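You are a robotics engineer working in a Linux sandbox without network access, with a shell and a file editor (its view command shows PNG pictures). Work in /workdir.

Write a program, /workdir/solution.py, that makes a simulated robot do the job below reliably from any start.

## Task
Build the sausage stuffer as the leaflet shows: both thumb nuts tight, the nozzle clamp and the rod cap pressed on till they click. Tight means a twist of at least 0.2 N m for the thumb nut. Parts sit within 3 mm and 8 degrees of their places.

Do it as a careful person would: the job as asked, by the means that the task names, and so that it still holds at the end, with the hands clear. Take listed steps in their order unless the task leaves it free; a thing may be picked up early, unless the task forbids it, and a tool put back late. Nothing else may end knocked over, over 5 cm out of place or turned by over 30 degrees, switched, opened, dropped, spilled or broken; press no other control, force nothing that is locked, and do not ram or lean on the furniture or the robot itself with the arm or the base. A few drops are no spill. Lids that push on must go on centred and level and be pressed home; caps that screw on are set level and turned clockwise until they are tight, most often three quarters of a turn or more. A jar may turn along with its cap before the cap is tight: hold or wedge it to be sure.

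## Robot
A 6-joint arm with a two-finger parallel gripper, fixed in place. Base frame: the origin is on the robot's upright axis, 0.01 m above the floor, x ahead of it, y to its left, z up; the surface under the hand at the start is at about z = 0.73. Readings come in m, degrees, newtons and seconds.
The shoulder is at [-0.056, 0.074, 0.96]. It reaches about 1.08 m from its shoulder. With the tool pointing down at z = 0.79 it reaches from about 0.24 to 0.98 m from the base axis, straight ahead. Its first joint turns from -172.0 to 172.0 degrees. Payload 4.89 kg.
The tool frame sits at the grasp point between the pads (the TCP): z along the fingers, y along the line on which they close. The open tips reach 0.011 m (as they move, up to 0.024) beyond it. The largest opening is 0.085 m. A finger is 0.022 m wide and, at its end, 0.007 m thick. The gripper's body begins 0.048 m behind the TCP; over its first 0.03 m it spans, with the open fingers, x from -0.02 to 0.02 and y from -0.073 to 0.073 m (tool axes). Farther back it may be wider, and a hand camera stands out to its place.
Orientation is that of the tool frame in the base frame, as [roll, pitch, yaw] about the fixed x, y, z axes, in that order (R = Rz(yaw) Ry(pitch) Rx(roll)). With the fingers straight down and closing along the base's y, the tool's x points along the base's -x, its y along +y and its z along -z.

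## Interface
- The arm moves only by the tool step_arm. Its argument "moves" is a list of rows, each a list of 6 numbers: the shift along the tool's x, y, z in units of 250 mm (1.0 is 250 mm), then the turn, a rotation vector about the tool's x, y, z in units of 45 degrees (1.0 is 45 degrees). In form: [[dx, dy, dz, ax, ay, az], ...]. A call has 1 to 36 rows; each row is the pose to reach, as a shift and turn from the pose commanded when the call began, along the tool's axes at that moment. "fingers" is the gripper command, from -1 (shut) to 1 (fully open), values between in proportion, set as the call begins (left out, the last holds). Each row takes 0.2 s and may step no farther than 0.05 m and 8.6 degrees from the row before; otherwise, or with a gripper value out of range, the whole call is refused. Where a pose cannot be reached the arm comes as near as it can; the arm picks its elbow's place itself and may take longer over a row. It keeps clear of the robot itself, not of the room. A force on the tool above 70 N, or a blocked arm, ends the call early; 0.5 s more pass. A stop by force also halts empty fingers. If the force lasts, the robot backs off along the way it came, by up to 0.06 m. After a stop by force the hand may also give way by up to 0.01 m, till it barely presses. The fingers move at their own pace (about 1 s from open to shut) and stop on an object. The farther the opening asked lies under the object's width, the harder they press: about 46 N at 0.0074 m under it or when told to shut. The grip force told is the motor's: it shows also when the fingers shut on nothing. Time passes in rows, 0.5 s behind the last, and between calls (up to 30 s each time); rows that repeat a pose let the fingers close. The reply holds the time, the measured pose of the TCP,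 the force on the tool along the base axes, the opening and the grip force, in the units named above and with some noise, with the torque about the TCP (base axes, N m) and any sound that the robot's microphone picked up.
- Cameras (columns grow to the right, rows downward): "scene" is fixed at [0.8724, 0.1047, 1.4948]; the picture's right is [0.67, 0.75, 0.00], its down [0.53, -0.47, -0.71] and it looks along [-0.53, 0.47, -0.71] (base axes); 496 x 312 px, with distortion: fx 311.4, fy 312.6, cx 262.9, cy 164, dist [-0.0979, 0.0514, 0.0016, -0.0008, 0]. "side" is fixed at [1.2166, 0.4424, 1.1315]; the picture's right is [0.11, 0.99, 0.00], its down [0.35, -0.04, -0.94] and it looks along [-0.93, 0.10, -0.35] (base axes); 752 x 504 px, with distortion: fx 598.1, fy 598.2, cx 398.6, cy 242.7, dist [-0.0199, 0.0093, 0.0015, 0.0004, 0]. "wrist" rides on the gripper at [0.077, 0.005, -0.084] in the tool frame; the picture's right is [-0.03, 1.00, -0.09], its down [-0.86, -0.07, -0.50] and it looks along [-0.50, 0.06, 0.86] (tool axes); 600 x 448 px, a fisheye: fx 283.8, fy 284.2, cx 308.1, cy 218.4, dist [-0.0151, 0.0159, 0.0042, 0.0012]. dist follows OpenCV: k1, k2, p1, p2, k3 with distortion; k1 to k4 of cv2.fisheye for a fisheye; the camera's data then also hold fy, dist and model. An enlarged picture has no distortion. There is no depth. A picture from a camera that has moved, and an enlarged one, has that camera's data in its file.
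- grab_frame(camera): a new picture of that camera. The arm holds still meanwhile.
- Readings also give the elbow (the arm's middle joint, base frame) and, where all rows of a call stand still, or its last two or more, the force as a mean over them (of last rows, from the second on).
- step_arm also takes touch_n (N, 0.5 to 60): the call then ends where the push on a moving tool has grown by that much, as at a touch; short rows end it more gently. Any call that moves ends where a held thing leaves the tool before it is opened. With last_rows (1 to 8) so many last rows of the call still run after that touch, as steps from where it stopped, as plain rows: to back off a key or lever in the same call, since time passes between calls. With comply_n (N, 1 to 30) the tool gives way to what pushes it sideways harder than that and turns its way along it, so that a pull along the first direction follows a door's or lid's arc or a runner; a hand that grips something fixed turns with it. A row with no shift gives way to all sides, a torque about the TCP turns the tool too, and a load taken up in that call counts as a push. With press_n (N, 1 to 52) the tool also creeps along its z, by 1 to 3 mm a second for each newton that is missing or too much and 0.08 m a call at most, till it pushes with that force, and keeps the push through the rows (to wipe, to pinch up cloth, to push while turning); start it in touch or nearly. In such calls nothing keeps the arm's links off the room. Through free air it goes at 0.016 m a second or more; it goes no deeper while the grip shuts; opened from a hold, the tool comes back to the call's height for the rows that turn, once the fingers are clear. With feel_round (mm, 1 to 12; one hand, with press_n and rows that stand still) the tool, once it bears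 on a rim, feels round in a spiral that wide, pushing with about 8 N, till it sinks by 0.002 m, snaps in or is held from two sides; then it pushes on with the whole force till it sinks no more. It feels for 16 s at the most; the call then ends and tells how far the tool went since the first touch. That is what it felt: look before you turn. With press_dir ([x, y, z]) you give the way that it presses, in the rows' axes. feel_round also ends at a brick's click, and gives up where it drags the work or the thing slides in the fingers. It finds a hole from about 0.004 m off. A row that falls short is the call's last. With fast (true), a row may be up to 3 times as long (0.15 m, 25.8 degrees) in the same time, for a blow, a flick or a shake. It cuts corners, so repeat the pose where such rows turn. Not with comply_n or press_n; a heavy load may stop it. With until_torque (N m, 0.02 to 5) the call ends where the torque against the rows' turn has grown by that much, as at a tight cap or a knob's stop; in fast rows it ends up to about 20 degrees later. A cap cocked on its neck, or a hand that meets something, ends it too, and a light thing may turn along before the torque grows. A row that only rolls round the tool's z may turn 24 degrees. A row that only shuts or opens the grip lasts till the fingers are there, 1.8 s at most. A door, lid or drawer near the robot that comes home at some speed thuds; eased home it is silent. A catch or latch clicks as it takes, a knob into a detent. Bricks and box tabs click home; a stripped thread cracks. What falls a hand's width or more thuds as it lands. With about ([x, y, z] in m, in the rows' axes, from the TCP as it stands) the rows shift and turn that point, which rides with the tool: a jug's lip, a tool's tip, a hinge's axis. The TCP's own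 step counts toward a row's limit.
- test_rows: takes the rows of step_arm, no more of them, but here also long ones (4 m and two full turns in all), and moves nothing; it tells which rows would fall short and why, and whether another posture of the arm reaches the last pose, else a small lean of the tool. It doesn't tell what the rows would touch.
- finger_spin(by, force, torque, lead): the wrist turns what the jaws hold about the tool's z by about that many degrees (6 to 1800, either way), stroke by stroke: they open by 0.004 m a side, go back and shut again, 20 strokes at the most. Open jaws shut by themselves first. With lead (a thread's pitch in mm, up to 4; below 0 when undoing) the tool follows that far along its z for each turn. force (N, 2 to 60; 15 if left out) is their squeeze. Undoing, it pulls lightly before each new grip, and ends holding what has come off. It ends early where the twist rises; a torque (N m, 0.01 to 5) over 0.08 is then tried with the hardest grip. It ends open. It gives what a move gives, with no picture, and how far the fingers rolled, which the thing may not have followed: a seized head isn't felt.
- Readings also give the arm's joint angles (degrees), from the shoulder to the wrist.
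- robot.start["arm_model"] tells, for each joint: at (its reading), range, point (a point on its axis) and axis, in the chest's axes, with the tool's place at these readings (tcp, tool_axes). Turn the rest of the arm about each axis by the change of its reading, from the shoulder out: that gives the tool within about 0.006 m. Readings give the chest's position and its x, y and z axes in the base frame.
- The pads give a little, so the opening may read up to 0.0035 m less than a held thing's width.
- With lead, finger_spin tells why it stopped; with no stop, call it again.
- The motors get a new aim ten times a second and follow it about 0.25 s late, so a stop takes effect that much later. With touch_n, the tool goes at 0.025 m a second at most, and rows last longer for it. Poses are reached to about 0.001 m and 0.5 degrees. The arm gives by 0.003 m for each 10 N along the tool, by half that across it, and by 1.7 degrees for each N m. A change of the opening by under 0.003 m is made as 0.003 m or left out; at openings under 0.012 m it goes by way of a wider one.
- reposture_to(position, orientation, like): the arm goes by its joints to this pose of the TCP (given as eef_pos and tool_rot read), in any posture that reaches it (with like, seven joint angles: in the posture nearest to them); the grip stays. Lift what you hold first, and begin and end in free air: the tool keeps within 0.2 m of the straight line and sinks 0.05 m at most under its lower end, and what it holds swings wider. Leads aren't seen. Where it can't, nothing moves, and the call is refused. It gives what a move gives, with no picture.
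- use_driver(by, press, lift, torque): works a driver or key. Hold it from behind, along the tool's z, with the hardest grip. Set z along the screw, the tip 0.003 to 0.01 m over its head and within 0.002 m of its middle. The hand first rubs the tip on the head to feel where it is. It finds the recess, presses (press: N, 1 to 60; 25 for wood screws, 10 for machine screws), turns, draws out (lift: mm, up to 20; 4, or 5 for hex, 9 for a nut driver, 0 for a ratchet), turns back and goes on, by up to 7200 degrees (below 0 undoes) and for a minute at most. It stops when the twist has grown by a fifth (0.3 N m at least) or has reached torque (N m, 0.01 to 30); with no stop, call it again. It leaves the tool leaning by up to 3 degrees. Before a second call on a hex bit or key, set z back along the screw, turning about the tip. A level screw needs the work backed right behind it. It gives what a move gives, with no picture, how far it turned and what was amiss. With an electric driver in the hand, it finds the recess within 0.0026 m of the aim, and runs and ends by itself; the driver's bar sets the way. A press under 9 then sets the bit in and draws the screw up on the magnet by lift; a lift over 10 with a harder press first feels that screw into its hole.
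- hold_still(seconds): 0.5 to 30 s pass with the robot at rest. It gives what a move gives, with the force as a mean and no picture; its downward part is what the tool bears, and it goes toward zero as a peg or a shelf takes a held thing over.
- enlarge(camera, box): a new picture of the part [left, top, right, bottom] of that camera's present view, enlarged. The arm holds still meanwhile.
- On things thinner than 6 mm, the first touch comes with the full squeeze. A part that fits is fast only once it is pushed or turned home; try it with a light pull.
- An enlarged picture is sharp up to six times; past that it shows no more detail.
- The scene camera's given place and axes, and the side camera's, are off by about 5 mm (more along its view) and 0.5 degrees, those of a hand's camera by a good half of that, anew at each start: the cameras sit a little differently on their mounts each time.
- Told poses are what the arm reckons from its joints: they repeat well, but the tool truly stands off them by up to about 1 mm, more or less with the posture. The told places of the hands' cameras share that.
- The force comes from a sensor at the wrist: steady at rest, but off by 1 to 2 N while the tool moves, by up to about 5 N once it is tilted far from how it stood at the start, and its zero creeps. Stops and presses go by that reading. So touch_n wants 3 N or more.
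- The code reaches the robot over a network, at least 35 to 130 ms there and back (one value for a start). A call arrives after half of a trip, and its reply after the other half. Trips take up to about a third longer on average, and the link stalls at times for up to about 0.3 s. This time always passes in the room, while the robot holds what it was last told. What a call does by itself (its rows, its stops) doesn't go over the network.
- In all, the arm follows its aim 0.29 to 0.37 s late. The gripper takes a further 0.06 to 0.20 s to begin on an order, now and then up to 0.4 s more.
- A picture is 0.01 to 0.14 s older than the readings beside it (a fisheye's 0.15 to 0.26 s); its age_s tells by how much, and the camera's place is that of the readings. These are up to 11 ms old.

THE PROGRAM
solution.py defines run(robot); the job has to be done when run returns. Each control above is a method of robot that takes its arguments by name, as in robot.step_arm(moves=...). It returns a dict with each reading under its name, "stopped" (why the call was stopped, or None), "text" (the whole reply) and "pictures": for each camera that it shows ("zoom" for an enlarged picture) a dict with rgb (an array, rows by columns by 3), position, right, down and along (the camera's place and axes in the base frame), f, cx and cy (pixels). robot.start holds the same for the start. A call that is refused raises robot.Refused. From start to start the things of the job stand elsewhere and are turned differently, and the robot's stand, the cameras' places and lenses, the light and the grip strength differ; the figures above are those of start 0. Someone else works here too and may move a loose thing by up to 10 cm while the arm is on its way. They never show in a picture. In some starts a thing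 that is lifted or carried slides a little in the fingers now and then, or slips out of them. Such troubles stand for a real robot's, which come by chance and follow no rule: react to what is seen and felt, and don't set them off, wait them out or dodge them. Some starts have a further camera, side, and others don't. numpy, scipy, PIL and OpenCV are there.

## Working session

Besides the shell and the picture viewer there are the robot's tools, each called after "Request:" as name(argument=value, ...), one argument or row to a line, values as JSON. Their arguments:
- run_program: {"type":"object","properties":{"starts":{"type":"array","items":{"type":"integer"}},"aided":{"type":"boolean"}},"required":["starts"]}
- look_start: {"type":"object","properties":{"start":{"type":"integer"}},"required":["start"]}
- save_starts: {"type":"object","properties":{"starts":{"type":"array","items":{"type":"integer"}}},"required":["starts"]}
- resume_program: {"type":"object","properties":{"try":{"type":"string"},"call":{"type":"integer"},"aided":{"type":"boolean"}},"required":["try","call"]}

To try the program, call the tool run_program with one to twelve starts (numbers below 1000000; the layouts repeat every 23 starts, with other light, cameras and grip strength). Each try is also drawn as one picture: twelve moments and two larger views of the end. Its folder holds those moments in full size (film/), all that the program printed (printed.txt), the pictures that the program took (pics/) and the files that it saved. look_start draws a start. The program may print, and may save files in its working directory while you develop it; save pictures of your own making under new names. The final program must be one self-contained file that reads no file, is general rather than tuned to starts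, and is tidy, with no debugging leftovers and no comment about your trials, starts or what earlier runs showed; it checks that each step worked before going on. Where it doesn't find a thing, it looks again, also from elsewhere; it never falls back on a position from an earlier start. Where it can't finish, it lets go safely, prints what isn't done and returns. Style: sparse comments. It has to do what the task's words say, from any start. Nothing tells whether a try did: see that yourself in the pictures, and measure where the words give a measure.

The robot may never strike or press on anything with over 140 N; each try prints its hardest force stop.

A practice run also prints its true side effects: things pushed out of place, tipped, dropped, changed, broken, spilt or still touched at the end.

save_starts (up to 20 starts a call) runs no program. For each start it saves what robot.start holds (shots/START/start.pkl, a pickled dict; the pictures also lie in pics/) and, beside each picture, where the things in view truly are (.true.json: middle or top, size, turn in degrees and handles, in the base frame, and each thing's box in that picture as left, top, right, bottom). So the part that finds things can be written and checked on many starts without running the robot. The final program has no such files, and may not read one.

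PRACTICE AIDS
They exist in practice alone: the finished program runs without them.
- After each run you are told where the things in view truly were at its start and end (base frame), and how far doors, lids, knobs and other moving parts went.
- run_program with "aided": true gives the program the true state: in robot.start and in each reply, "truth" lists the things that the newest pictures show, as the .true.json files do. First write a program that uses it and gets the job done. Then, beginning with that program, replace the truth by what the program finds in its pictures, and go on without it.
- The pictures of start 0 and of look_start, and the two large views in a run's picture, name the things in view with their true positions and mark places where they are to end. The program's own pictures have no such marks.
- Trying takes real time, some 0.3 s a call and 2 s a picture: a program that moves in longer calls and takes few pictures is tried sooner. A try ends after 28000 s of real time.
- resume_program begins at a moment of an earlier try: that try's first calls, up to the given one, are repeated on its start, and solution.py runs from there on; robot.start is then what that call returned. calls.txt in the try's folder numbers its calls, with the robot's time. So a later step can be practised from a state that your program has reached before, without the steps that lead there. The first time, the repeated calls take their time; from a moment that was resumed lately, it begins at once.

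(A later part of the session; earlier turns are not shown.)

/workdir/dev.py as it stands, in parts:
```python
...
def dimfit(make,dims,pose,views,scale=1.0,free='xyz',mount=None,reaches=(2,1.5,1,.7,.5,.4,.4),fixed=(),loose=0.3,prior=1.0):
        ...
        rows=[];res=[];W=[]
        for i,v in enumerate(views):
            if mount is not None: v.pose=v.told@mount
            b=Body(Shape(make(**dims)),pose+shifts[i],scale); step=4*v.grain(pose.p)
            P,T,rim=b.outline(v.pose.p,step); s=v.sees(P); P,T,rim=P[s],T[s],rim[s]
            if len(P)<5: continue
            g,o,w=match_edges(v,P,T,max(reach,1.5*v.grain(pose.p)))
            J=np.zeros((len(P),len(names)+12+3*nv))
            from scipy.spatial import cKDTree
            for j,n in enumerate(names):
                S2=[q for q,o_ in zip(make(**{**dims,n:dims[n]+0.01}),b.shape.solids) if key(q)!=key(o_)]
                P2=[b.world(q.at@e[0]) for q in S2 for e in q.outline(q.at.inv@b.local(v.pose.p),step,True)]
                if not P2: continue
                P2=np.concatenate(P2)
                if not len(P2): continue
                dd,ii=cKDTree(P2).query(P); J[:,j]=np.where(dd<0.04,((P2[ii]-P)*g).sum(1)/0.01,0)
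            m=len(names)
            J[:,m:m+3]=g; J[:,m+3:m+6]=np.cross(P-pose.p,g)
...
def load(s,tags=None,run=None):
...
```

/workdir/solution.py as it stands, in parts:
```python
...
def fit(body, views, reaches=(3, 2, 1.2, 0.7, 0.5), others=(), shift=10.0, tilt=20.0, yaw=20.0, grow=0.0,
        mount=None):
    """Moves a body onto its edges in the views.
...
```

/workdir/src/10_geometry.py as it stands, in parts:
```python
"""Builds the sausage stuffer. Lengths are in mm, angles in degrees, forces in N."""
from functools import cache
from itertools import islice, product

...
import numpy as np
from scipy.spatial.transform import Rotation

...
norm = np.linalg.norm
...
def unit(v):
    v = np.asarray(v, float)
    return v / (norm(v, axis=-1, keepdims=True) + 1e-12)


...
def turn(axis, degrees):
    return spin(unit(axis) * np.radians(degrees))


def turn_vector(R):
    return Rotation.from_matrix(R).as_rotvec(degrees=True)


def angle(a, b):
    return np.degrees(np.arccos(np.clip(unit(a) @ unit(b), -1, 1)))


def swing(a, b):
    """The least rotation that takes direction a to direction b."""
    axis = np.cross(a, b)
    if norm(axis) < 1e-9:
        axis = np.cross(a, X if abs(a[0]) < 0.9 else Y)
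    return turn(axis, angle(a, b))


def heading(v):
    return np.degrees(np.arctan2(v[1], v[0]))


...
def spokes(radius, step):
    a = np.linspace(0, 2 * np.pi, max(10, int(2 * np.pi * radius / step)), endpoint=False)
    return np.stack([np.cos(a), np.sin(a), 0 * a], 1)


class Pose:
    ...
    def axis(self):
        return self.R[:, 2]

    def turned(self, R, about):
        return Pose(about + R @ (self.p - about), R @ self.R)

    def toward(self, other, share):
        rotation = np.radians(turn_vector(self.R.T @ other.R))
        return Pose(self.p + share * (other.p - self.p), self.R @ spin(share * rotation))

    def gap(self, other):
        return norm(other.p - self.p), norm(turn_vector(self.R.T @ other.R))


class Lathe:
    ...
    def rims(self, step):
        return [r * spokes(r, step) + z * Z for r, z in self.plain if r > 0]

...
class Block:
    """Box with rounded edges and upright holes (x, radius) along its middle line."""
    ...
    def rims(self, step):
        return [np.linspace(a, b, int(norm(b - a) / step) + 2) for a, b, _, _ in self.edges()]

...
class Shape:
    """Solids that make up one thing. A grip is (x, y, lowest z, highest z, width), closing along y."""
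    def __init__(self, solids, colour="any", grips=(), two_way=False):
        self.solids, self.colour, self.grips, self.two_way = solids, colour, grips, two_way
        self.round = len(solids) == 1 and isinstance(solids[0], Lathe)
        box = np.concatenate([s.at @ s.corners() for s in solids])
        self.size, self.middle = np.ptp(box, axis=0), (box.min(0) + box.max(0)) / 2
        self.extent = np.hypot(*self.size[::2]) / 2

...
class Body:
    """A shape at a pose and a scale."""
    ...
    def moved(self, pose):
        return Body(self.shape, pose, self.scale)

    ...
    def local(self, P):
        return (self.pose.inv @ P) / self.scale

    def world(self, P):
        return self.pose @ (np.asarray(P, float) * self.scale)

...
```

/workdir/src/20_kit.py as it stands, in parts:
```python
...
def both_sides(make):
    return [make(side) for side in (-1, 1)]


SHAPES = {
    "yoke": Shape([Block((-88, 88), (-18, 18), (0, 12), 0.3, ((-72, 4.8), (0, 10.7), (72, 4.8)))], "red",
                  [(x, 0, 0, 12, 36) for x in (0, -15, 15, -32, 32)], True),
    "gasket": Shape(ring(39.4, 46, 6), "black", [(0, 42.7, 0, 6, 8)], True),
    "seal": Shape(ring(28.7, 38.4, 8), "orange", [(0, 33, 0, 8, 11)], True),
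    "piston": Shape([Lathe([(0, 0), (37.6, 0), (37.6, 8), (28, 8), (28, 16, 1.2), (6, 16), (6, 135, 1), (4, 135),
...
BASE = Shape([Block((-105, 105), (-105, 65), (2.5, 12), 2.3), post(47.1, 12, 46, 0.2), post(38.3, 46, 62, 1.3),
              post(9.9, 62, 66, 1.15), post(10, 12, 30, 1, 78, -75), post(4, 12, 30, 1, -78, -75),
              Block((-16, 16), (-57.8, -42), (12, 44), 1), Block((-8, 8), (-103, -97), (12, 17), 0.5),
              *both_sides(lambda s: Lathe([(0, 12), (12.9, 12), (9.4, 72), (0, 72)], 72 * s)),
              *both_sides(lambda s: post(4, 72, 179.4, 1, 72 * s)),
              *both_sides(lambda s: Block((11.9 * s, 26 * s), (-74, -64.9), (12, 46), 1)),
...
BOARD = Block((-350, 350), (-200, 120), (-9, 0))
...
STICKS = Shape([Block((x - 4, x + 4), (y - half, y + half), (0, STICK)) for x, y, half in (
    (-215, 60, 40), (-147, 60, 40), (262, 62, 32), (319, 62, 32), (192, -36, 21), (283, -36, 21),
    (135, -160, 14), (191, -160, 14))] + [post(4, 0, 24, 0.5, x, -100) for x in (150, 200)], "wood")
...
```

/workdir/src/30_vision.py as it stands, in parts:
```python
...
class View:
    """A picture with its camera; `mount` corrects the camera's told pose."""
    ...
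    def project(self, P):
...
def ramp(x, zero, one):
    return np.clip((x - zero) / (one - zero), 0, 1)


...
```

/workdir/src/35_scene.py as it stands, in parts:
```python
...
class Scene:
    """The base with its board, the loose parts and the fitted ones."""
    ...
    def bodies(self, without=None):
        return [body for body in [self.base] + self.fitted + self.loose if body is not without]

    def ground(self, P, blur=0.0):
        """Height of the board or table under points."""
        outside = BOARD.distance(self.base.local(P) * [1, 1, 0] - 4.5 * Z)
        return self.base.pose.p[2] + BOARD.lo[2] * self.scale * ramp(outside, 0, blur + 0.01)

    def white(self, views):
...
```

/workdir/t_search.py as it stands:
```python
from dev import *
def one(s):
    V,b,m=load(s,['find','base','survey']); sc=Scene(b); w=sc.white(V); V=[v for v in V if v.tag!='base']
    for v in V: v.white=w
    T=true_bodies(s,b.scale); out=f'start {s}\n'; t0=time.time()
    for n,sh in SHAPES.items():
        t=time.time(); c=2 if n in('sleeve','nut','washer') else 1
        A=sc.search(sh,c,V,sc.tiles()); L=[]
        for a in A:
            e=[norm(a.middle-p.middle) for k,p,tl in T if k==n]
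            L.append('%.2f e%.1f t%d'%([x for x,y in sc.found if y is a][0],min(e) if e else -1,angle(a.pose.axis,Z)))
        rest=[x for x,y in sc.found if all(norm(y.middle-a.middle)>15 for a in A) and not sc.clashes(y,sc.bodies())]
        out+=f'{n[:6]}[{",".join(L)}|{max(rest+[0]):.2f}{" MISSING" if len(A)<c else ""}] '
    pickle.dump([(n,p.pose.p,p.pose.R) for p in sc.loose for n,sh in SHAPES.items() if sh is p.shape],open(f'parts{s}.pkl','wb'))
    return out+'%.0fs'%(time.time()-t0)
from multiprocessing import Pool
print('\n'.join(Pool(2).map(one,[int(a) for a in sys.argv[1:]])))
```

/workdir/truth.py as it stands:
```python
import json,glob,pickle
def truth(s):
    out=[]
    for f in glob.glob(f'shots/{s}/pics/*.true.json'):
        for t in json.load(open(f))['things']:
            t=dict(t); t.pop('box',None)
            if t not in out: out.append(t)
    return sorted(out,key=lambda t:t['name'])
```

View /workdir/v/a.png

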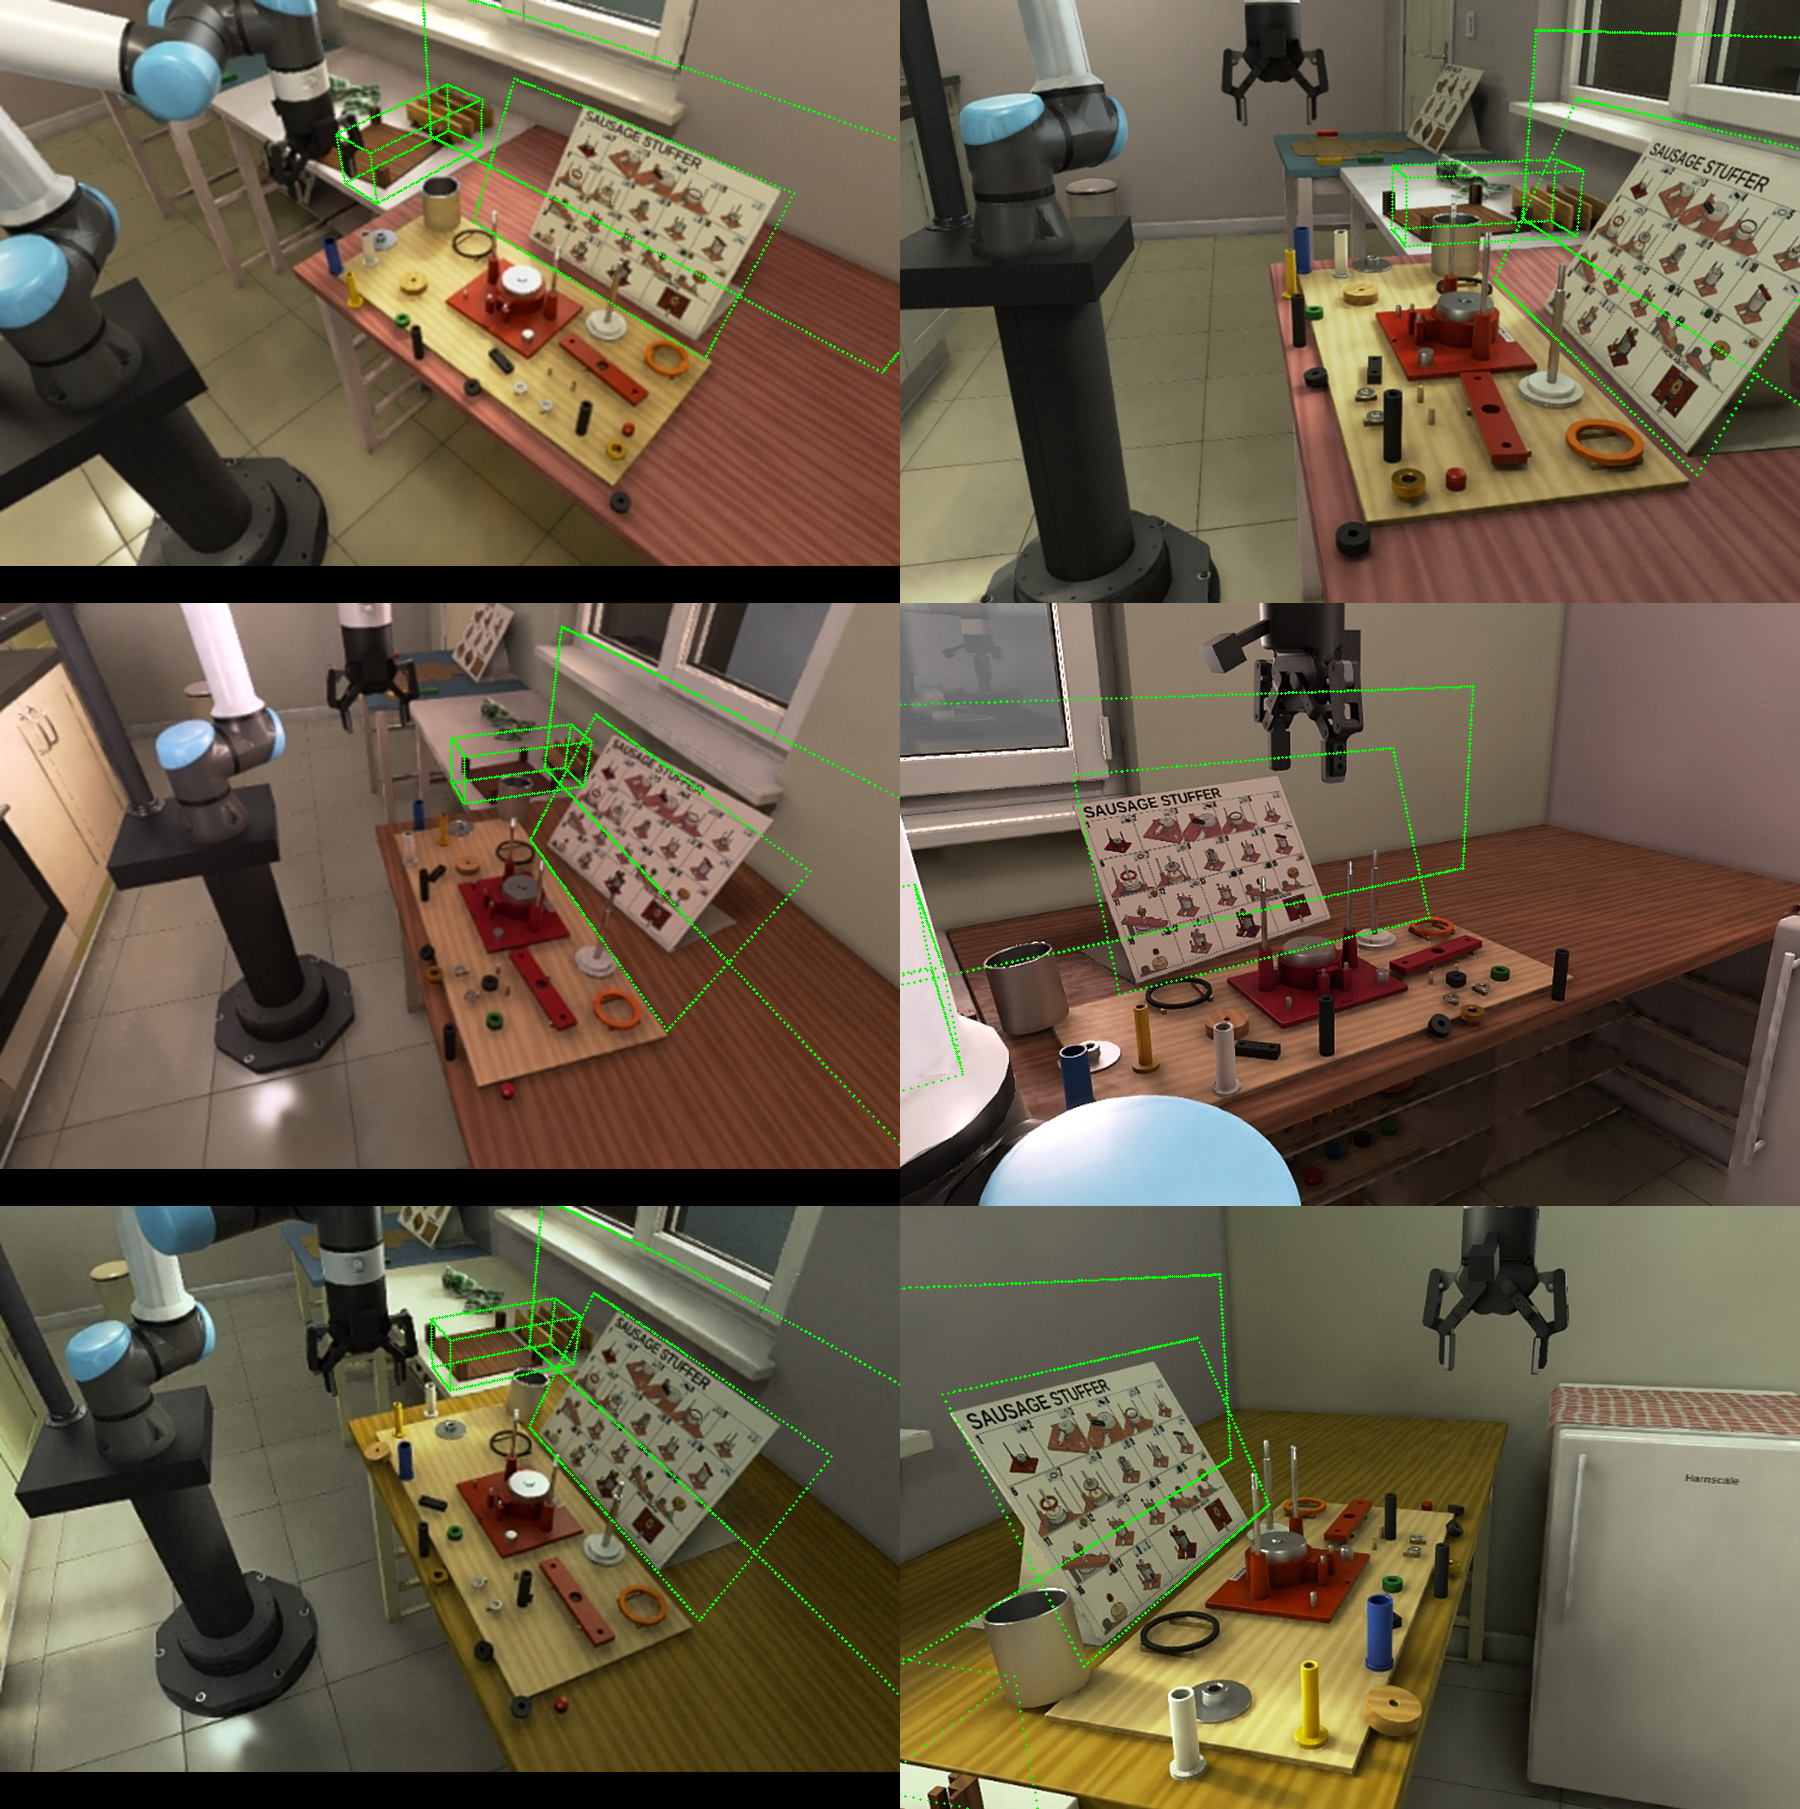

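```bash
cd /workdir
cat >> src/20_kit.py <<'EOF'
KEEP_OUT = Shape([Block((-260, 340), (0, 400), (0, 330), at=Pose([0, 135, -9], turn(X, -22))),
                  Block((-900, -470), (0, 500), (-9, 130)), Block((-900, 900), (330, 900), (-9, 900))])

# gate: height above its place at which a part starts to engage; drop: how far above it the hand may let go.
Step = namedtuple("Step", "name place gate drop action", defaults=(0, "lay"))
STEPS = [
    Step("white nozzle", Pose([0, -58.9, 28], turn(X, 90)), 33),
    Step("clamp", Pose([0, -69.4, 46]), 9, action="click"),
    Step("gasket", Pose([0, 0, 46]), 16, 15.5),
    Step("piston", Pose([0, 0, 62]), 4),
    Step("seal", Pose([0, 0, 70]), 8, 7),
    Step("disc", Pose([0, 0, 78]), 119),
    Step("barrel", Pose([0, 0, 52]), 30),
    *both_sides(lambda s: Step("sleeve", Pose([-72 * s, 0, 72]), 107.4)),
    Step("yoke", Pose([0, 0, 147]), 32.4, 2),
    Step("bush", Pose([0, 0, 148]), 49),
    *both_sides(lambda s: Step("washer", Pose([-72 * s, 0, 159]), 20.4, 7)),
    *both_sides(lambda s: Step("nut", Pose([-72 * s, 0, 162]), 17.4, action="screw")),
    Step("buffer", Pose([0, 0, 169]), 28),
    Step("palm grip", Pose([0, 0, 197]), 28),
    Step("cap", Pose([0, 0, 215]), 10, action="click"),
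    Step("blue nozzle", Pose([78, -75, 12]), 18),
    Step("yellow nozzle", Pose([-78, -75, 12]), 18),
]
EOF
sed -i 's/^from functools import cache/from collections import namedtuple\nfrom functools import cache/' src/10_geometry.py
cat > src/40_arm.py <<'EOF'


# ---------------------------------------------------------------- the arm

class Trouble(Exception):
    """A step went wrong; it may be tried again."""


OPEN = 85.0


def tip_depth(opening):
    """How far the fingertips reach beyond the TCP."""
    return np.sqrt(57.5 ** 2 - (opening / 2 - 5.7) ** 2) - 33


def finger_blocks(opening):
    h, tip = opening / 2, tip_depth(opening)
    sizes = [(11, h, h + 7.5, -37.5, 0), (8, h, h + 14, -45, -5), (19.5, h, h + 18, -56, -39),
             (14.5, h, h + 34, -58, -42), (19.5, min(h, 24), min(h + 50, 76), -75, -56),
             (19.5, 20, 66 + h / 4, -110, -75)]
    return [Block((-x, x), (side * y0, side * y1), (tip + z0, tip + z1))
            for x, y0, y1, z0, z1 in sizes for side in (-1, 1)]


PALM = [Block((-19.5, 19.5), (-30, 30), (-95, -48)), Block((-38, 38), (-24, 24), (-150, -90)),
        Block((-24, 24), (-38, 38), (-150, -90)), Block((-58, -37), (-18, 18), (-113, -72)),
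        Block((38, 75), (-8, 10), (-122, -95))]


def pointing(yaw, tilt=0.0):
    """Tool down, camera facing `yaw`, fingers leaning that way by `tilt`."""
    return turn(Z, yaw) @ turn(Y, -tilt) @ np.diag([-1.0, 1, -1])


def line(start, goal, stride=45.0):
    distance, degrees = start.gap(goal)
    count = int(max(distance / stride, degrees / 8)) + 1
    return [start.toward(goal, (k + 1) / count) for k in range(count)]


class Posture:
    """Joint angles and links of the arm for one tool pose."""

    def __init__(self, arm, pose):
        z = pose.axis
        wrist = pose.p - arm.hand_length * z
        v = wrist - arm.origin
        pan = heading(v) - np.degrees(np.arcsin(min(1, arm.side_step / norm(v[:2]))))
        self.ahead, left = turn(Z, pan).T[:2]
        back = unit(np.cross(left, z))
        knuckle = wrist + arm.wrist_length * back
        r, h = (knuckle - arm.origin) @ self.ahead, (knuckle - arm.origin)[2]
        a, b = arm.upper, arm.fore
        bend = np.arccos(np.clip((r * r + h * h - a * a - b * b) / (2 * a * b), -1, 1))
        lean = np.arctan2(r, h) - np.arctan2(b * np.sin(bend), a + b * np.cos(bend))
        self.roll = np.degrees(np.arctan2(-back @ pose.R[:, 1], np.cross(z, back) @ pose.R[:, 1]))
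        self.lean, self.bend, flex = np.degrees(lean), np.degrees(bend), angle(z, left)
        pitch = self.lean + self.bend + np.degrees(np.arctan2(-back[2], -back @ self.ahead))
        self.margin = min(self.lean + 11, self.bend - 16, 148 - self.bend, 65 - abs(flex - 90),
                          170 - abs(self.roll), 220 - pitch)
        elbow = arm.origin + a * (np.sin(lean) * self.ahead + np.cos(lean) * Z)
        self.links = [(wrist + 100 * z, wrist - 15 * z), (wrist - 15 * back, knuckle + 15 * back),
                      (knuckle, knuckle - 145 * left), (knuckle - 127 * left, elbow)]


class Arm:
    def __init__(self, robot):
        self.robot = robot
        self.read(robot.start)
        self.aim = self.pose
        self.opening = self.width
        model = robot.start["arm_model"]
        joints, axes = 1000 * np.array(model["point"]), np.array(model["axis"])
        self.origin = joints[0] + 1000 * np.array(robot.start["chest position"])
        self.upper = norm(np.cross(joints[3] - joints[1], axes[1]))
        self.fore = norm(np.cross(joints[4] - joints[3], axes[1]))
        self.side_step = (joints[5] - joints[0]) @ axes[1]
        self.wrist_length = (joints[5] - joints[6]) @ axes[5]
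        self.hand_length = (1000 * np.array(model["tcp"]) - joints[5]) @ axes[6]
        self.lens = View(robot.start["pictures"]["wrist"])
        self.bracket = self.pose.inv @ self.lens.told
        self.mount, self.white = Pose(), self.lens.white

    def read(self, reply):
        self.reply = reply
        self.pose = Pose(1000 * np.array(reply["eef_pos"]),
                         Rotation.from_euler("xyz", reply["tool_rot"], degrees=True).as_matrix())
        self.width = 1000 * reply["gripper_width"]
        self.force = np.array(reply.get("mean force", reply["contact_force"]), float)

    @property
    def camera(self):
        return self.bracket @ self.mount

    @cache
    def hand(self, opening):
        """The hand as boxes, the four of the fingertips first."""
        camera = self.bracket @ Block((-15, 15), (-15, 15), (-28, 2)).corners()
        return Shape(finger_blocks(opening) + PALM + [Block(*zip(camera.min(0), camera.max(0)))])

    def rows(self, poses):
        steps = [self.aim.inv @ pose for pose in poses]
        return [[*map(float, s.p / 250), *map(float, turn_vector(s.R) / 45)] for s in steps]

    def step(self, poses, **options):
        """One call of the arm; tells whether it went all the way."""
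        self.read(self.robot.step_arm(moves=self.rows(poses), **options))
        whole = not self.reply["stopped"] and "out of reach" not in self.reply["text"]
        self.aim = poses[-1] if whole and "press_n" not in options else self.pose
        return whole

    def follow(self, path, rest=0, **options):
        path = path + path[-1:] * rest
        while path:
            count = 1
            while count < min(36, len(path)) and self.aim.gap(path[count])[1] < 100:
                count += 1
            if not self.step(path[:count], **options):
                return False
            path = path[count:]
        return True

    def go(self, path, rest=0):
        if not self.follow(path, rest):
            raise Trouble("the arm was stopped on its way")

    def move(self, goal, stride=30.0, rest=0):
        self.go(line(self.aim, goal, stride), rest)

    def feel(self, goal, stride, force=6.0):
        """Moves straight to a pose unless something is touched first."""
        return self.follow(line(self.aim, goal, stride), touch_n=force)

    def rest(self, rows=4):
        self.step([self.aim] * rows)

    def grip(self, opening, rows=3):
        self.opening = float(np.clip(opening, 0, OPEN))
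        self.step([self.aim] * rows, fingers=2 * self.opening / OPEN - 1)

    def reachable(self, pose):
        """The pose, shifted toward or away from the shoulder if need be; None if that is no help."""
        for _ in range(40):
            posture = Posture(self, pose)
            if posture.margin >= 0:
                return pose
            pose += posture.ahead * (8 if posture.bend > 60 else -8)
        return None

    def sweep(self, a, b):
        """Poses from a to b on an arc about the first joint, with the last joint kept in range."""
        ends = []
        for pose in (a, b):
            v = pose.p - self.origin
            bearing = heading(v)
            lean = pose.axis @ turn(Z, bearing)
            ends.append(np.array([norm(v[:2]), bearing, v[2], Posture(self, pose).roll, *lean]))
        count = int(max(norm(b.p - a.p) / 22, abs(ends[1][3] - ends[0][3]) / 7, a.gap(b)[1] / 7)) + 1
        for k in range(1, count):
            radius, bearing, height, roll, *lean = ends[0] + k / count * (ends[1] - ends[0])
            R = turn(Z, bearing)
            pose = Pose(self.origin + R @ [radius, 0, height], R @ swing(-Z, unit(lean)) @ pointing(0))
            yield Pose(pose.p, pose.R @ turn(Z, roll - Posture(self, pose).roll))

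    def picture(self, centre, radius):
        """An enlarged picture of a ball of space from the hand's camera, or None if out of its view."""
        lens = self.lens
        lens.pose = self.pose @ self.camera
        sight = unit(centre - lens.pose.p)
        uv = lens.project(centre + radius * spokes(3, 1) @ swing(Z, sight).T)
        lo, hi = np.maximum(uv.min(0), 0).astype(int), np.minimum(uv.max(0), lens.size).astype(int)
        if angle(sight, lens.pose.axis) > 50 or (hi - lo).min() < 12:
            return None
        data = self.robot.enlarge(camera="wrist", box=[*map(int, lo), *map(int, hi)])["pictures"]["zoom"]
        view = View(data, self.mount, self.white)
        view.tool = view.told @ self.bracket.inv
        view.screens = [Body(Shape(finger_blocks(self.width) + PALM[:1]), view.tool)]
        return view
EOF
cat > src/50_plan.py <<'EOF'


# ---------------------------------------------------------------- grasps and routes

Grasp = namedtuple("Grasp", "tool width cost")
Plan = namedtuple("Plan", "cost grasp part opening goal drop")
PAD = np.array(list(product(np.arange(-10.5, 11), np.arange(0.25, 37, 0.5))))


def box_gaps(shape, P):
    """The least distance from points to each box of a shape."""
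    if not len(P):
        return np.full(len(shape.solids), 99.0)
    lo, hi = (np.array([getattr(s, end) for s in shape.solids], np.float32)[:, :, None] for end in ("lo", "hi"))
    P = P.T.astype(np.float32)
    q = np.maximum(lo - P, P - hi)
    return (np.sqrt((np.maximum(q, 0) ** 2).sum(1)) + np.minimum(q.max(1), 0)).min(1)


def twins(body, step, flip=False):
    """Poses in which a body looks the same."""
    half = body.shape.middle * body.scale
    flips = [np.eye(3)] + [turn(X, 180)] * (flip and body.shape.two_way)
    return [body.pose @ Pose().turned(turn(Z, yaw) @ R, half)
            for yaw in range(0, 360, step if body.shape.round else 180) for R in flips]


@cache
def grasps(arm, shape, scale, tilt):
    """Ways to hold a part with the fingers at `tilt` to its axis, the firmest first."""
    body, R, found = Body(shape, Pose(), scale), pointing(0, tilt), {}
    cloud = body.cloud()
    pad = PAD[:, :1] * R[:, 0] - PAD[:, 1:] * R[:, 2]
    for grip, bite, span in product(shape.grips, (30, 22, 45, 16, 12, 9.5, 7.5, 6, 4.5), (37, 16, 8)):
        x, y, low, high, width = scale * np.array(grip)
        z = high - bite - pad[:, 2].min() if abs(tilt) <= 90 else low + bite - pad[:, 2].max()
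        touching = pad[(pad[:, 2] + z > low) & (pad[:, 2] + z < high) & (PAD[:, 1] < span)]
        if len(touching) < 30:
            continue
        for side in {y, -y}:
            tool = Pose([x - touching[:, 0].mean(), side, z] - tip_depth(width) * R[:, 2], R)
            gaps = box_gaps(arm.hand(round(width + 0.6)), tool.inv @ cloud)
            if gaps[:8].min() > -0.7 and gaps[8:].min() > min(2, gaps[:8].min()) - 0.01 and gaps[10:].min() > 4:
                cost = 60 / np.sqrt(min(len(touching), 800)) + abs(x) / 15 + 0.3 * (bite > 30)
                found.setdefault(tuple(np.round(tool.p / 1.4)), Grasp(tool, width, cost))
    return sorted(found.values(), key=lambda grasp: grasp.cost)


class Room:
    """What the arm has to keep clear of."""

    def __init__(self, arm, scene, without=None):
        self.arm, self.scene = arm, scene
        base = scene.base
        self.keep_out = Body(KEEP_OUT, base.pose, base.scale)
        clouds = [body.cloud() for body in scene.bodies(without) + [Body(STICKS, base.pose, base.scale)]]
        self.points = np.concatenate(clouds + [base.world(P) for P in BOARD.rims(4)])
        self.tree = cKDTree(self.points)

    def near(self, body, margin):
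        """Obstacle points about a body, in its own frame."""
        P = body.local(self.points)
        return P[(np.abs(P - body.shape.middle) < body.shape.size / 2 + margin).all(1)]

    def gaps(self, pose, opening):
        """Free space about the fingertips, and about the rest of the hand."""
        hand = Body(self.arm.hand(round(opening)), pose)
        corners = pose @ hand.shape.corners
        gaps = np.minimum(corners[:, 2] - self.scene.ground(corners), self.keep_out.distance(corners))
        gaps = gaps.reshape(-1, 8).min(1)
        if gaps.min() > 0:
            gaps = np.minimum(gaps, box_gaps(hand.shape, self.near(hand, 20)))
        return gaps[:4].min(), gaps[4:].min()

    def link_gap(self, posture):
        P = np.concatenate([np.linspace(a, b, 6) for a, b in posture.links])
        return min(self.tree.query(P, distance_upper_bound=100)[0].min(), self.keep_out.distance(P).min(),
                   (P[:, 2] - self.scene.ground(P)).min()) - 52

    def load_gap(self, body):
        P, near = body.rims(8.0), self.near(body, 30)
        return min((P[:, 2] - self.scene.ground(P)).min(), self.keep_out.distance(P).min(),
                   body.distance(body.world(near)).min() if len(near) else 99)

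    def strain(self, pose):
        """What speaks against a pose as far as the arm goes; infinite if it cannot be taken."""
        lean = angle(pose.axis, -Z)
        if lean > 72:
            return np.inf
        posture = Posture(self.arm, pose)
        margin = min(posture.margin, Posture(self.arm, pose + 60 * Z).margin)
        if margin < 0 or self.link_gap(posture) < 5:
            return np.inf
        return (lean / 40) ** 2 + 2 * ramp(margin, 15, 0) + abs(posture.roll) / 400

    def crowding(self, pose, openings, rise):
        """What speaks against bringing the hand straight down to a pose; infinite if it does not fit."""
        cost = 0
        for opening, height in [(w, 0) for w in openings] + [(openings[0], h) for h in np.arange(15, rise, 20)]:
            tips, rest = self.gaps(pose + height * Z, opening)
            if tips < 0.9 or rest < 3.5:
                return np.inf
            cost = max(cost, 1.5 * ramp(tips, 3, 0.9) + 3 * ramp(rest, 14, 3.5) ** 2)
        return cost

    def best_pose(self, poses, grasp, options, rise):
        """The cheapest (cost, part pose, option) of ranked poses; an option is (cost, slack, height)."""
        best = (np.inf, None, None)
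        for strain, pose in poses:
            for option in options:
                cost, slack, height = option
                if strain + cost < best[0] - 0.2:
                    cost += strain + self.crowding(pose @ grasp.tool + height * Z,
                                                   (min(OPEN, grasp.width + slack), grasp.width), rise)
                    best = min(best, (cost, pose, option), key=lambda found: found[0])
        return best

    def ranked(self, poses, grasp, rise):
        strains = [(self.strain(pose @ grasp.tool), pose) for pose in poses]
        return sorted((pair for pair in strains if pair[0] < np.inf
                       and Posture(self.arm, pair[1] @ grasp.tool + rise * Z).margin >= 0), key=lambda pair: pair[0])

    def plan(self, part, goals, rise, drop=0.0, tilts=range(-150, 151, 10), avoid=()):
        """The best way to take a part and lower it to one of the goal poses, or None."""
        best = Plan(np.inf, *[None] * 5)
        picks = twins(part, 15)
        heights = [(h / 6, 7, h) for h in sorted({0, drop / 3, 2 * drop / 3, drop})]

        def least(tilt):
            z = pointing(0, tilt)[:, 2]
            return sum(min(angle(pose.R @ z, -Z) for pose in poses) ** 2 for poses in (picks, goals)) / 1600

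        for tilt in sorted(tilts, key=least):
            options = grasps(self.arm, part.shape, part.scale, tilt) if least(tilt) < min(6.5, best.cost) else []
            if not options:
                continue
            fresh = [pose for pose in picks if all((pose @ options[0].tool).gap(old)[1] > 20 for old in avoid)]
            starts = self.ranked(fresh, options[0], 40)
            ends = self.ranked(goals, options[0], rise) if starts else []
            for grasp in options if ends else ():
                if grasp.cost + starts[0][0] + ends[0][0] > best.cost - 0.2:
                    break
                placing, goal, height = self.best_pose(ends, grasp, heights, 0)
                if grasp.cost + starts[0][0] + placing < best.cost:
                    picking, pose, slack = self.best_pose(starts, grasp, [(0, 16, 0), (1, 8, 0)], 40)
                    cost = grasp.cost + picking + placing
                    if cost < best.cost:
                        best = Plan(cost, grasp, part.moved(pose), min(OPEN, grasp.width + slack[1]), goal, height[2])
        return best if best.grasp else None

    def is_clear(self, pose, load, margin):
        return (min(self.gaps(pose, self.arm.width)) > margin and self.link_gap(Posture(self.arm, pose)) > 0
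                and (load is None or self.load_gap(load.moved(pose @ load.pose)) > margin))

    def column(self, pose, height, load):
        """Poses straight up from one, bent only where the reach ends; None if that way is not free."""
        poses = []
        for z in np.linspace(0, height - pose.p[2], int((height - pose.p[2]) / 40) + 2)[1:]:
            poses.append(self.arm.reachable(pose + z * Z))
            if poses[-1] is None or (norm((poses[-1].p - pose.p)[:2]) > 1 and not self.is_clear(poses[-1], load, 5)):
                return None
        return poses

    def route(self, goal, load=None):
        """Up, across and down to a pose, no higher than it takes; `load` is the held part in the tool's frame."""
        start = self.arm.aim
        for height in np.arange(max(start.p[2], goal.p[2]), self.scene.base.pose.p[2] + 520, 25):
            up, down = self.column(start, height, load), self.column(goal, height, load)
            if not up or not down:
                continue
            across = []
            for pose in chain([up[-1]], map(self.arm.reachable, self.arm.sweep(up[-1], down[-1])), [down[-1]]):
                if pose is None or not self.is_clear(pose, load, 18):
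                    break
                across.append(pose)
            else:
                return rows_along([start] + up) + rows_along(across[:1] * 2) + rows_along(across) \
                    + rows_along(across[-1:] * 2) * 2 + rows_along(down[::-1] + [goal])
        raise Trouble("there is no free way for the arm")


def rows_along(poses):
    """As few rows as follow a chain of poses."""
    lengths = np.cumsum([0] + [max(np.divide(a.gap(b), (42, 7.5))) + 1e-6 for a, b in zip(poses, poses[1:])])
    marks = np.interp(np.linspace(0, lengths[-1], int(lengths[-1]) + 2)[1:-1], lengths, np.arange(len(poses)))
    return [poses[int(m)].toward(poses[int(m) + 1], m % 1) for m in marks] + poses[-1:]
EOF
python3 - <<'EOF'
s=open('src/10_geometry.py').read()
s=s.replace("from itertools import islice, product","from itertools import chain, islice, product").replace("from scipy.spatial.transform","from scipy.spatial import cKDTree\nfrom scipy.spatial.transform")
s=s.replace("        box = np.concatenate([s.at @ s.corners() for s in solids])\n","        self.corners = box = np.concatenate([s.at @ s.corners() for s in solids])\n")
open('src/10_geometry.py','w').write(s)
s=open('src/35_scene.py').read()
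s=s.replace('''        """Height of the board or table under points."""
        outside = BOARD.distance(self.base.local(P) * [1, 1, 0] - 4.5 * Z)
        return self.base.pose.p[2] + BOARD.lo[2] * self.scale * ramp(outside, 0, blur + 0.01)
''','''        """Height of the base plate, the board or the table under points."""
        P, plate = self.base.local(P) * [1, 1, 0], BASE.solids[0]
        height = BOARD.lo[2] * ramp(BOARD.distance(P - Z), 0, blur + 0.01) + plate.hi[2] * (plate.distance(P + 6 * Z) < 0)
        return self.base.pose.p[2] + self.scale * height

    def goal(self, step):
        place = Pose(step.place.p * self.scale, step.place.R)
        return Body(SHAPES[step.name], self.base.pose @ place, self.scale)

    def rise(self, body):
        """How far a body has to rise to be free of all that stands under it or through it."""
        P = np.concatenate([other.rims() for other in [self.base] + self.fitted])
        outline = cv2.convexHull(body.rims()[:, :2].astype(np.float32))[:, 0]
        sides = unit(np.roll(outline, -1, 0) - outline)[:, ::-1] * [1, -1]
        under = (P[:, :2] @ sides.T - (outline * sides).sum(1)).max(1) < 8
        return max(P[under, 2].max(initial=0) - body.foot, 0)
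''')
open('src/35_scene.py','w').write(s)
EOF
cat >> dev.py <<'EOF'
def offline(s):
    class R_: pass
    r=R_(); r.start=pickle.load(open(f'shots/{s}/start.pkl','rb')); arm=Arm(r)
    (p,R,sc),m=pickle.load(open(f'cal{s}.pkl','rb')); scene=Scene(Body(BASE,Pose(p,turn(Z,heading(R[:,0]))),sc))
    scene.loose=[Body(SHAPES[n],Pose(p,R),sc) for n,p,R in pickle.load(open(f'parts{s}.pkl','rb'))]
    return arm,scene
EOF
cat > t_plan.py <<'EOF'
from dev import *
def one(s):
    arm,scene=offline(s); out=f'start {s}\n'
    for st in STEPS:
        t=time.time(); part=[b for b in scene.loose if b.shape is SHAPES[st.name]][0]; goal=scene.goal(st); rise=scene.rise(goal)
        room=Room(arm,scene,part); p=room.plan(part,twins(goal,15,True),rise+10,st.drop*scene.scale,**({'tilts':[0]} if st.action=='screw' else {}))
        if p:
            a,b=p.part.pose@p.grasp.tool,p.goal@p.grasp.tool+p.drop*Z
            out+=f'{st.name:13} c{p.cost:.1f} g{p.grasp.cost:.1f} tilt {np.degrees(np.arctan2(p.grasp.tool.axis[0],-p.grasp.tool.axis[2])):.0f} tip {p.grasp.tool@[0,0,tip_depth(p.grasp.width)]} op {p.opening-p.grasp.width:.0f} drop {p.drop:.1f} rise {rise:.0f} gaps {np.array(room.gaps(a,p.opening)).round(1)} {np.array(room.gaps(b,p.grasp.width+7)).round(1)} {time.time()-t:.1f}s\n'
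        else: out+=f'{st.name} NONE {time.time()-t:.1f}s\n'
        scene.loose.remove(part); scene.fitted.append(goal)
    return out
from multiprocessing import Pool
print(''.join(Pool(2).map(one,[int(a) for a in sys.argv[1:]])))
EOF
export OMP_NUM_THREADS=1 OPENBLAS_NUM_THREADS=1; time timeout 550 python3 t_plan.py 0 7
```

```text
start 0
white nozzle  c4.8 g2.1 tilt -50 tip [-13.3    0.    53.61] op 16 drop 0.0 rise 41 gaps [38.2 28.5] [ 6.4 20.1] 0.6s
clamp         c4.1 g2.9 tilt 0 tip [0.   0.   2.55] op 16 drop 0.0 rise 9 gaps [ 1.6 17.4] [ 3.3 26.7] 0.6s
gasket        c15.3 g8.3 tilt -40 tip [-7.78 40.42  7.74] op 16 drop 14.7 rise 19 gaps [5.8 8.8] [ 1.5 16.4] 26.9s
piston        c2.1 g2.1 tilt 0 tip [ 0.    0.   97.53] op 16 drop 0.0 rise 4 gaps [84.9 24.4] [43.7 40.9] 0.5s
seal          c15.9 g8.3 tilt -50 tip [ -7.69 -31.24  10.96] op 16 drop 6.6 rise 147 gaps [ 4.7 16.2] [2.2 5.6] 16.0s
disc          c6.9 g3.4 tilt 40 tip [ 6.93  0.   11.6 ] op 16 drop 0.0 rise 139 gaps [ 5.5 27.5] [5.3 7.1] 4.9s
barrel        c7.4 g3.4 tilt 50 tip [  8.55 -38.81  85.8 ] op 16 drop 0.0 rise 164 gaps [76.6 66.4] [13.2  8.6] 4.8s
sleeve        c4.2 g2.1 tilt 0 tip [ 0.    0.   40.46] op 16 drop 0.0 rise 102 gaps [41.8 64.6] [5.4 8.8] 5.0s
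sleeve        c4.2 g2.1 tilt 0 tip [ 0.    0.   40.46] op 16 drop 0.0 rise 102 gaps [33.4 63.5] [5.4 8.8] 4.8s
yoke          c5.3 g3.9 tilt -20 tip [11.07  0.    2.71] op 16 drop 1.9 rise 74 gaps [ 8.6 37.5] [ 2.5 14.1] 5.0s
bush          c3.9 g3.7 tilt 0 tip [ 0.    0.   13.63] op 16 drop 0.0 rise 73 gaps [ 5.2 36.3] [ 3.9 12.5] 2.2s
washer        c6.7 g5.3 tilt -10 tip [-0.6   0.   -1.58] op 16 drop 6.6 rise 19 gaps [ 3.5 31.8] [ 3.6 27.1] 11.7s
washer        c6.7 g5.3 tilt -10 tip [-0.6   0.   -1.58] op 16 drop 6.6 rise 19 gaps [ 4.6 35.2] [ 3.6 14.9] 10.5s
nut           c3.4 g3.3 tilt 0 tip [0.   0.   8.34] op 16 drop 0.0 rise 16 gaps [ 6.1 42.2] [11.4 25.5] 0.3s
nut           c2.8 g2.7 tilt 0 tip [0.   0.   3.84] op 16 drop 0.0 rise 16 gaps [ 5.1 36.1] [ 7.3 25. ] 0.2s
buffer        c3.4 g2.9 tilt 0 tip [0.  0.  3.5] op 16 drop 0.0 rise 53 gaps [ 4.6 31.1] [ 4.5 13.3] 2.9s
palm grip     c2.6 g2.6 tilt 0 tip [0.   0.   4.79] op 16 drop 0.0 rise 27 gaps [ 7.7 32. ] [25.3 32.3] 0.5s
cap           c3.3 g3.3 tilt 0 tip [0.   0.   3.61] op 16 drop 0.0 rise 9 gaps [ 4.5 39.9] [ 4.  34.7] 0.8s
blue nozzle   c2.6 g2.3 tilt 0 tip [ 0.    0.   59.47] op 16 drop 0.0 rise 17 gaps [54.4 49.7] [28.6 12. ] 1.2s
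yellow nozzle c2.4 g2.1 tilt 0 tip [ 0.    0.   53.47] op 16 drop 0.0 rise 17 gaps [45.8 84.7] [29.  10.8] 0.5s
start 7
white nozzle NONE 3.2s
clamp         c3.7 g3.3 tilt 0 tip [0.  0.  4.9] op 16 drop 0.0 rise 9 gaps [ 3.1 33.1] [ 3.8 23.3] 0.3s
gasket        c12.1 g6.9 tilt 20 tip [ 6.39 41.56  4.7 ] op 16 drop 15.1 rise 19 gaps [ 8.8 18.5] [ 1.8 10.4] 23.6s
piston        c3.3 g2.1 tilt 30 tip [  8.02   0.   106.42] op 16 drop 0.0 rise 4 gaps [76. 19.] [41.6 29.9] 0.5s
seal          c16.5 g8.3 tilt -50 tip [ -7.69 -32.12  11.17] op 16 drop 6.8 rise 151 gaps [ 5.8 16.6] [2.4 5.7] 10.7s
disc          c7.1 g3.4 tilt 40 tip [ 6.93  0.   12.08] op 16 drop 0.0 rise 143 gaps [ 5.6 12.9] [5.7 6.8] 4.0s
barrel        c7.4 g3.4 tilt 50 tip [  8.55 -39.9   88.34] op 16 drop 0.0 rise 168 gaps [79.7 62.8] [14.1  8.5] 4.4s
sleeve        c4.3 g2.1 tilt 0 tip [ 0.    0.   42.45] op 16 drop 0.0 rise 105 gaps [ 6.2 29.9] [8.7 8.7] 3.6s
sleeve        c4.8 g2.1 tilt 20 tip [ 5.36  0.   46.06] op 16 drop 0.0 rise 105 gaps [34.4 54.5] [3.9 8.7] 4.9s
yoke          c4.9 g3.2 tilt 30 tip [4.92 0.   4.71] op 16 drop 0.0 rise 76 gaps [ 5.7 15.6] [6.6 9.9] 2.5s
bush          c9.4 g4.9 tilt 60 tip [ 6.32  0.   19.91] op 16 drop 0.0 rise 75 gaps [ 4.5 34.1] [ 1.6 22.6] 6.1s
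washer        c6.7 g5.3 tilt 10 tip [ 0.62  0.   -1.5 ] op 16 drop 6.8 rise 20 gaps [ 3.4 27.5] [ 3.8 26.8] 8.8s
washer        c6.9 g5.7 tilt 0 tip [ 0.    0.   -1.83] op 16 drop 4.5 rise 20 gaps [ 3.6 26.5] [ 3.1 24.5] 11.7s
nut           c2.7 g2.7 tilt 0 tip [0.   0.   4.29] op 16 drop 0.0 rise 17 gaps [ 5.6 26.1] [ 7.9 30.5] 0.2s
nut           c3.4 g2.9 tilt 0 tip [0.   0.   6.79] op 16 drop 0.0 rise 17 gaps [ 4.4 40.4] [10.4 26.3] 0.3s
buffer        c6.5 g4.0 tilt 30 tip [5.62 0.   9.16] op 16 drop 0.0 rise 55 gaps [ 3.7 24.1] [ 4.7 13.2] 3.9s
palm grip     c2.6 g2.6 tilt 0 tip [0.   0.   5.27] op 16 drop 0.0 rise 27 gaps [ 8.6 47.5] [26.3 33. ] 0.5s
cap           c3.4 g3.3 tilt 0 tip [0.   0.   3.93] op 16 drop 0.0 rise 10 gaps [ 4.8 36.9] [ 4.3 34.7] 0.9s
blue nozzle   c2.5 g2.1 tilt 10 tip [ 2.75  0.   49.44] op 16 drop 0.0 rise 18 gaps [51.4 55.5] [20.3 15.5] 0.9s
yellow nozzle c2.3 g2.3 tilt 0 tip [ 0.    0.   61.61] op 16 drop 0.0 rise 18 gaps [55.7 94.6] [32.8 12.8] 0.6s

real	1m40.158s
user	3m10.756s
sys	0m0.292s
```

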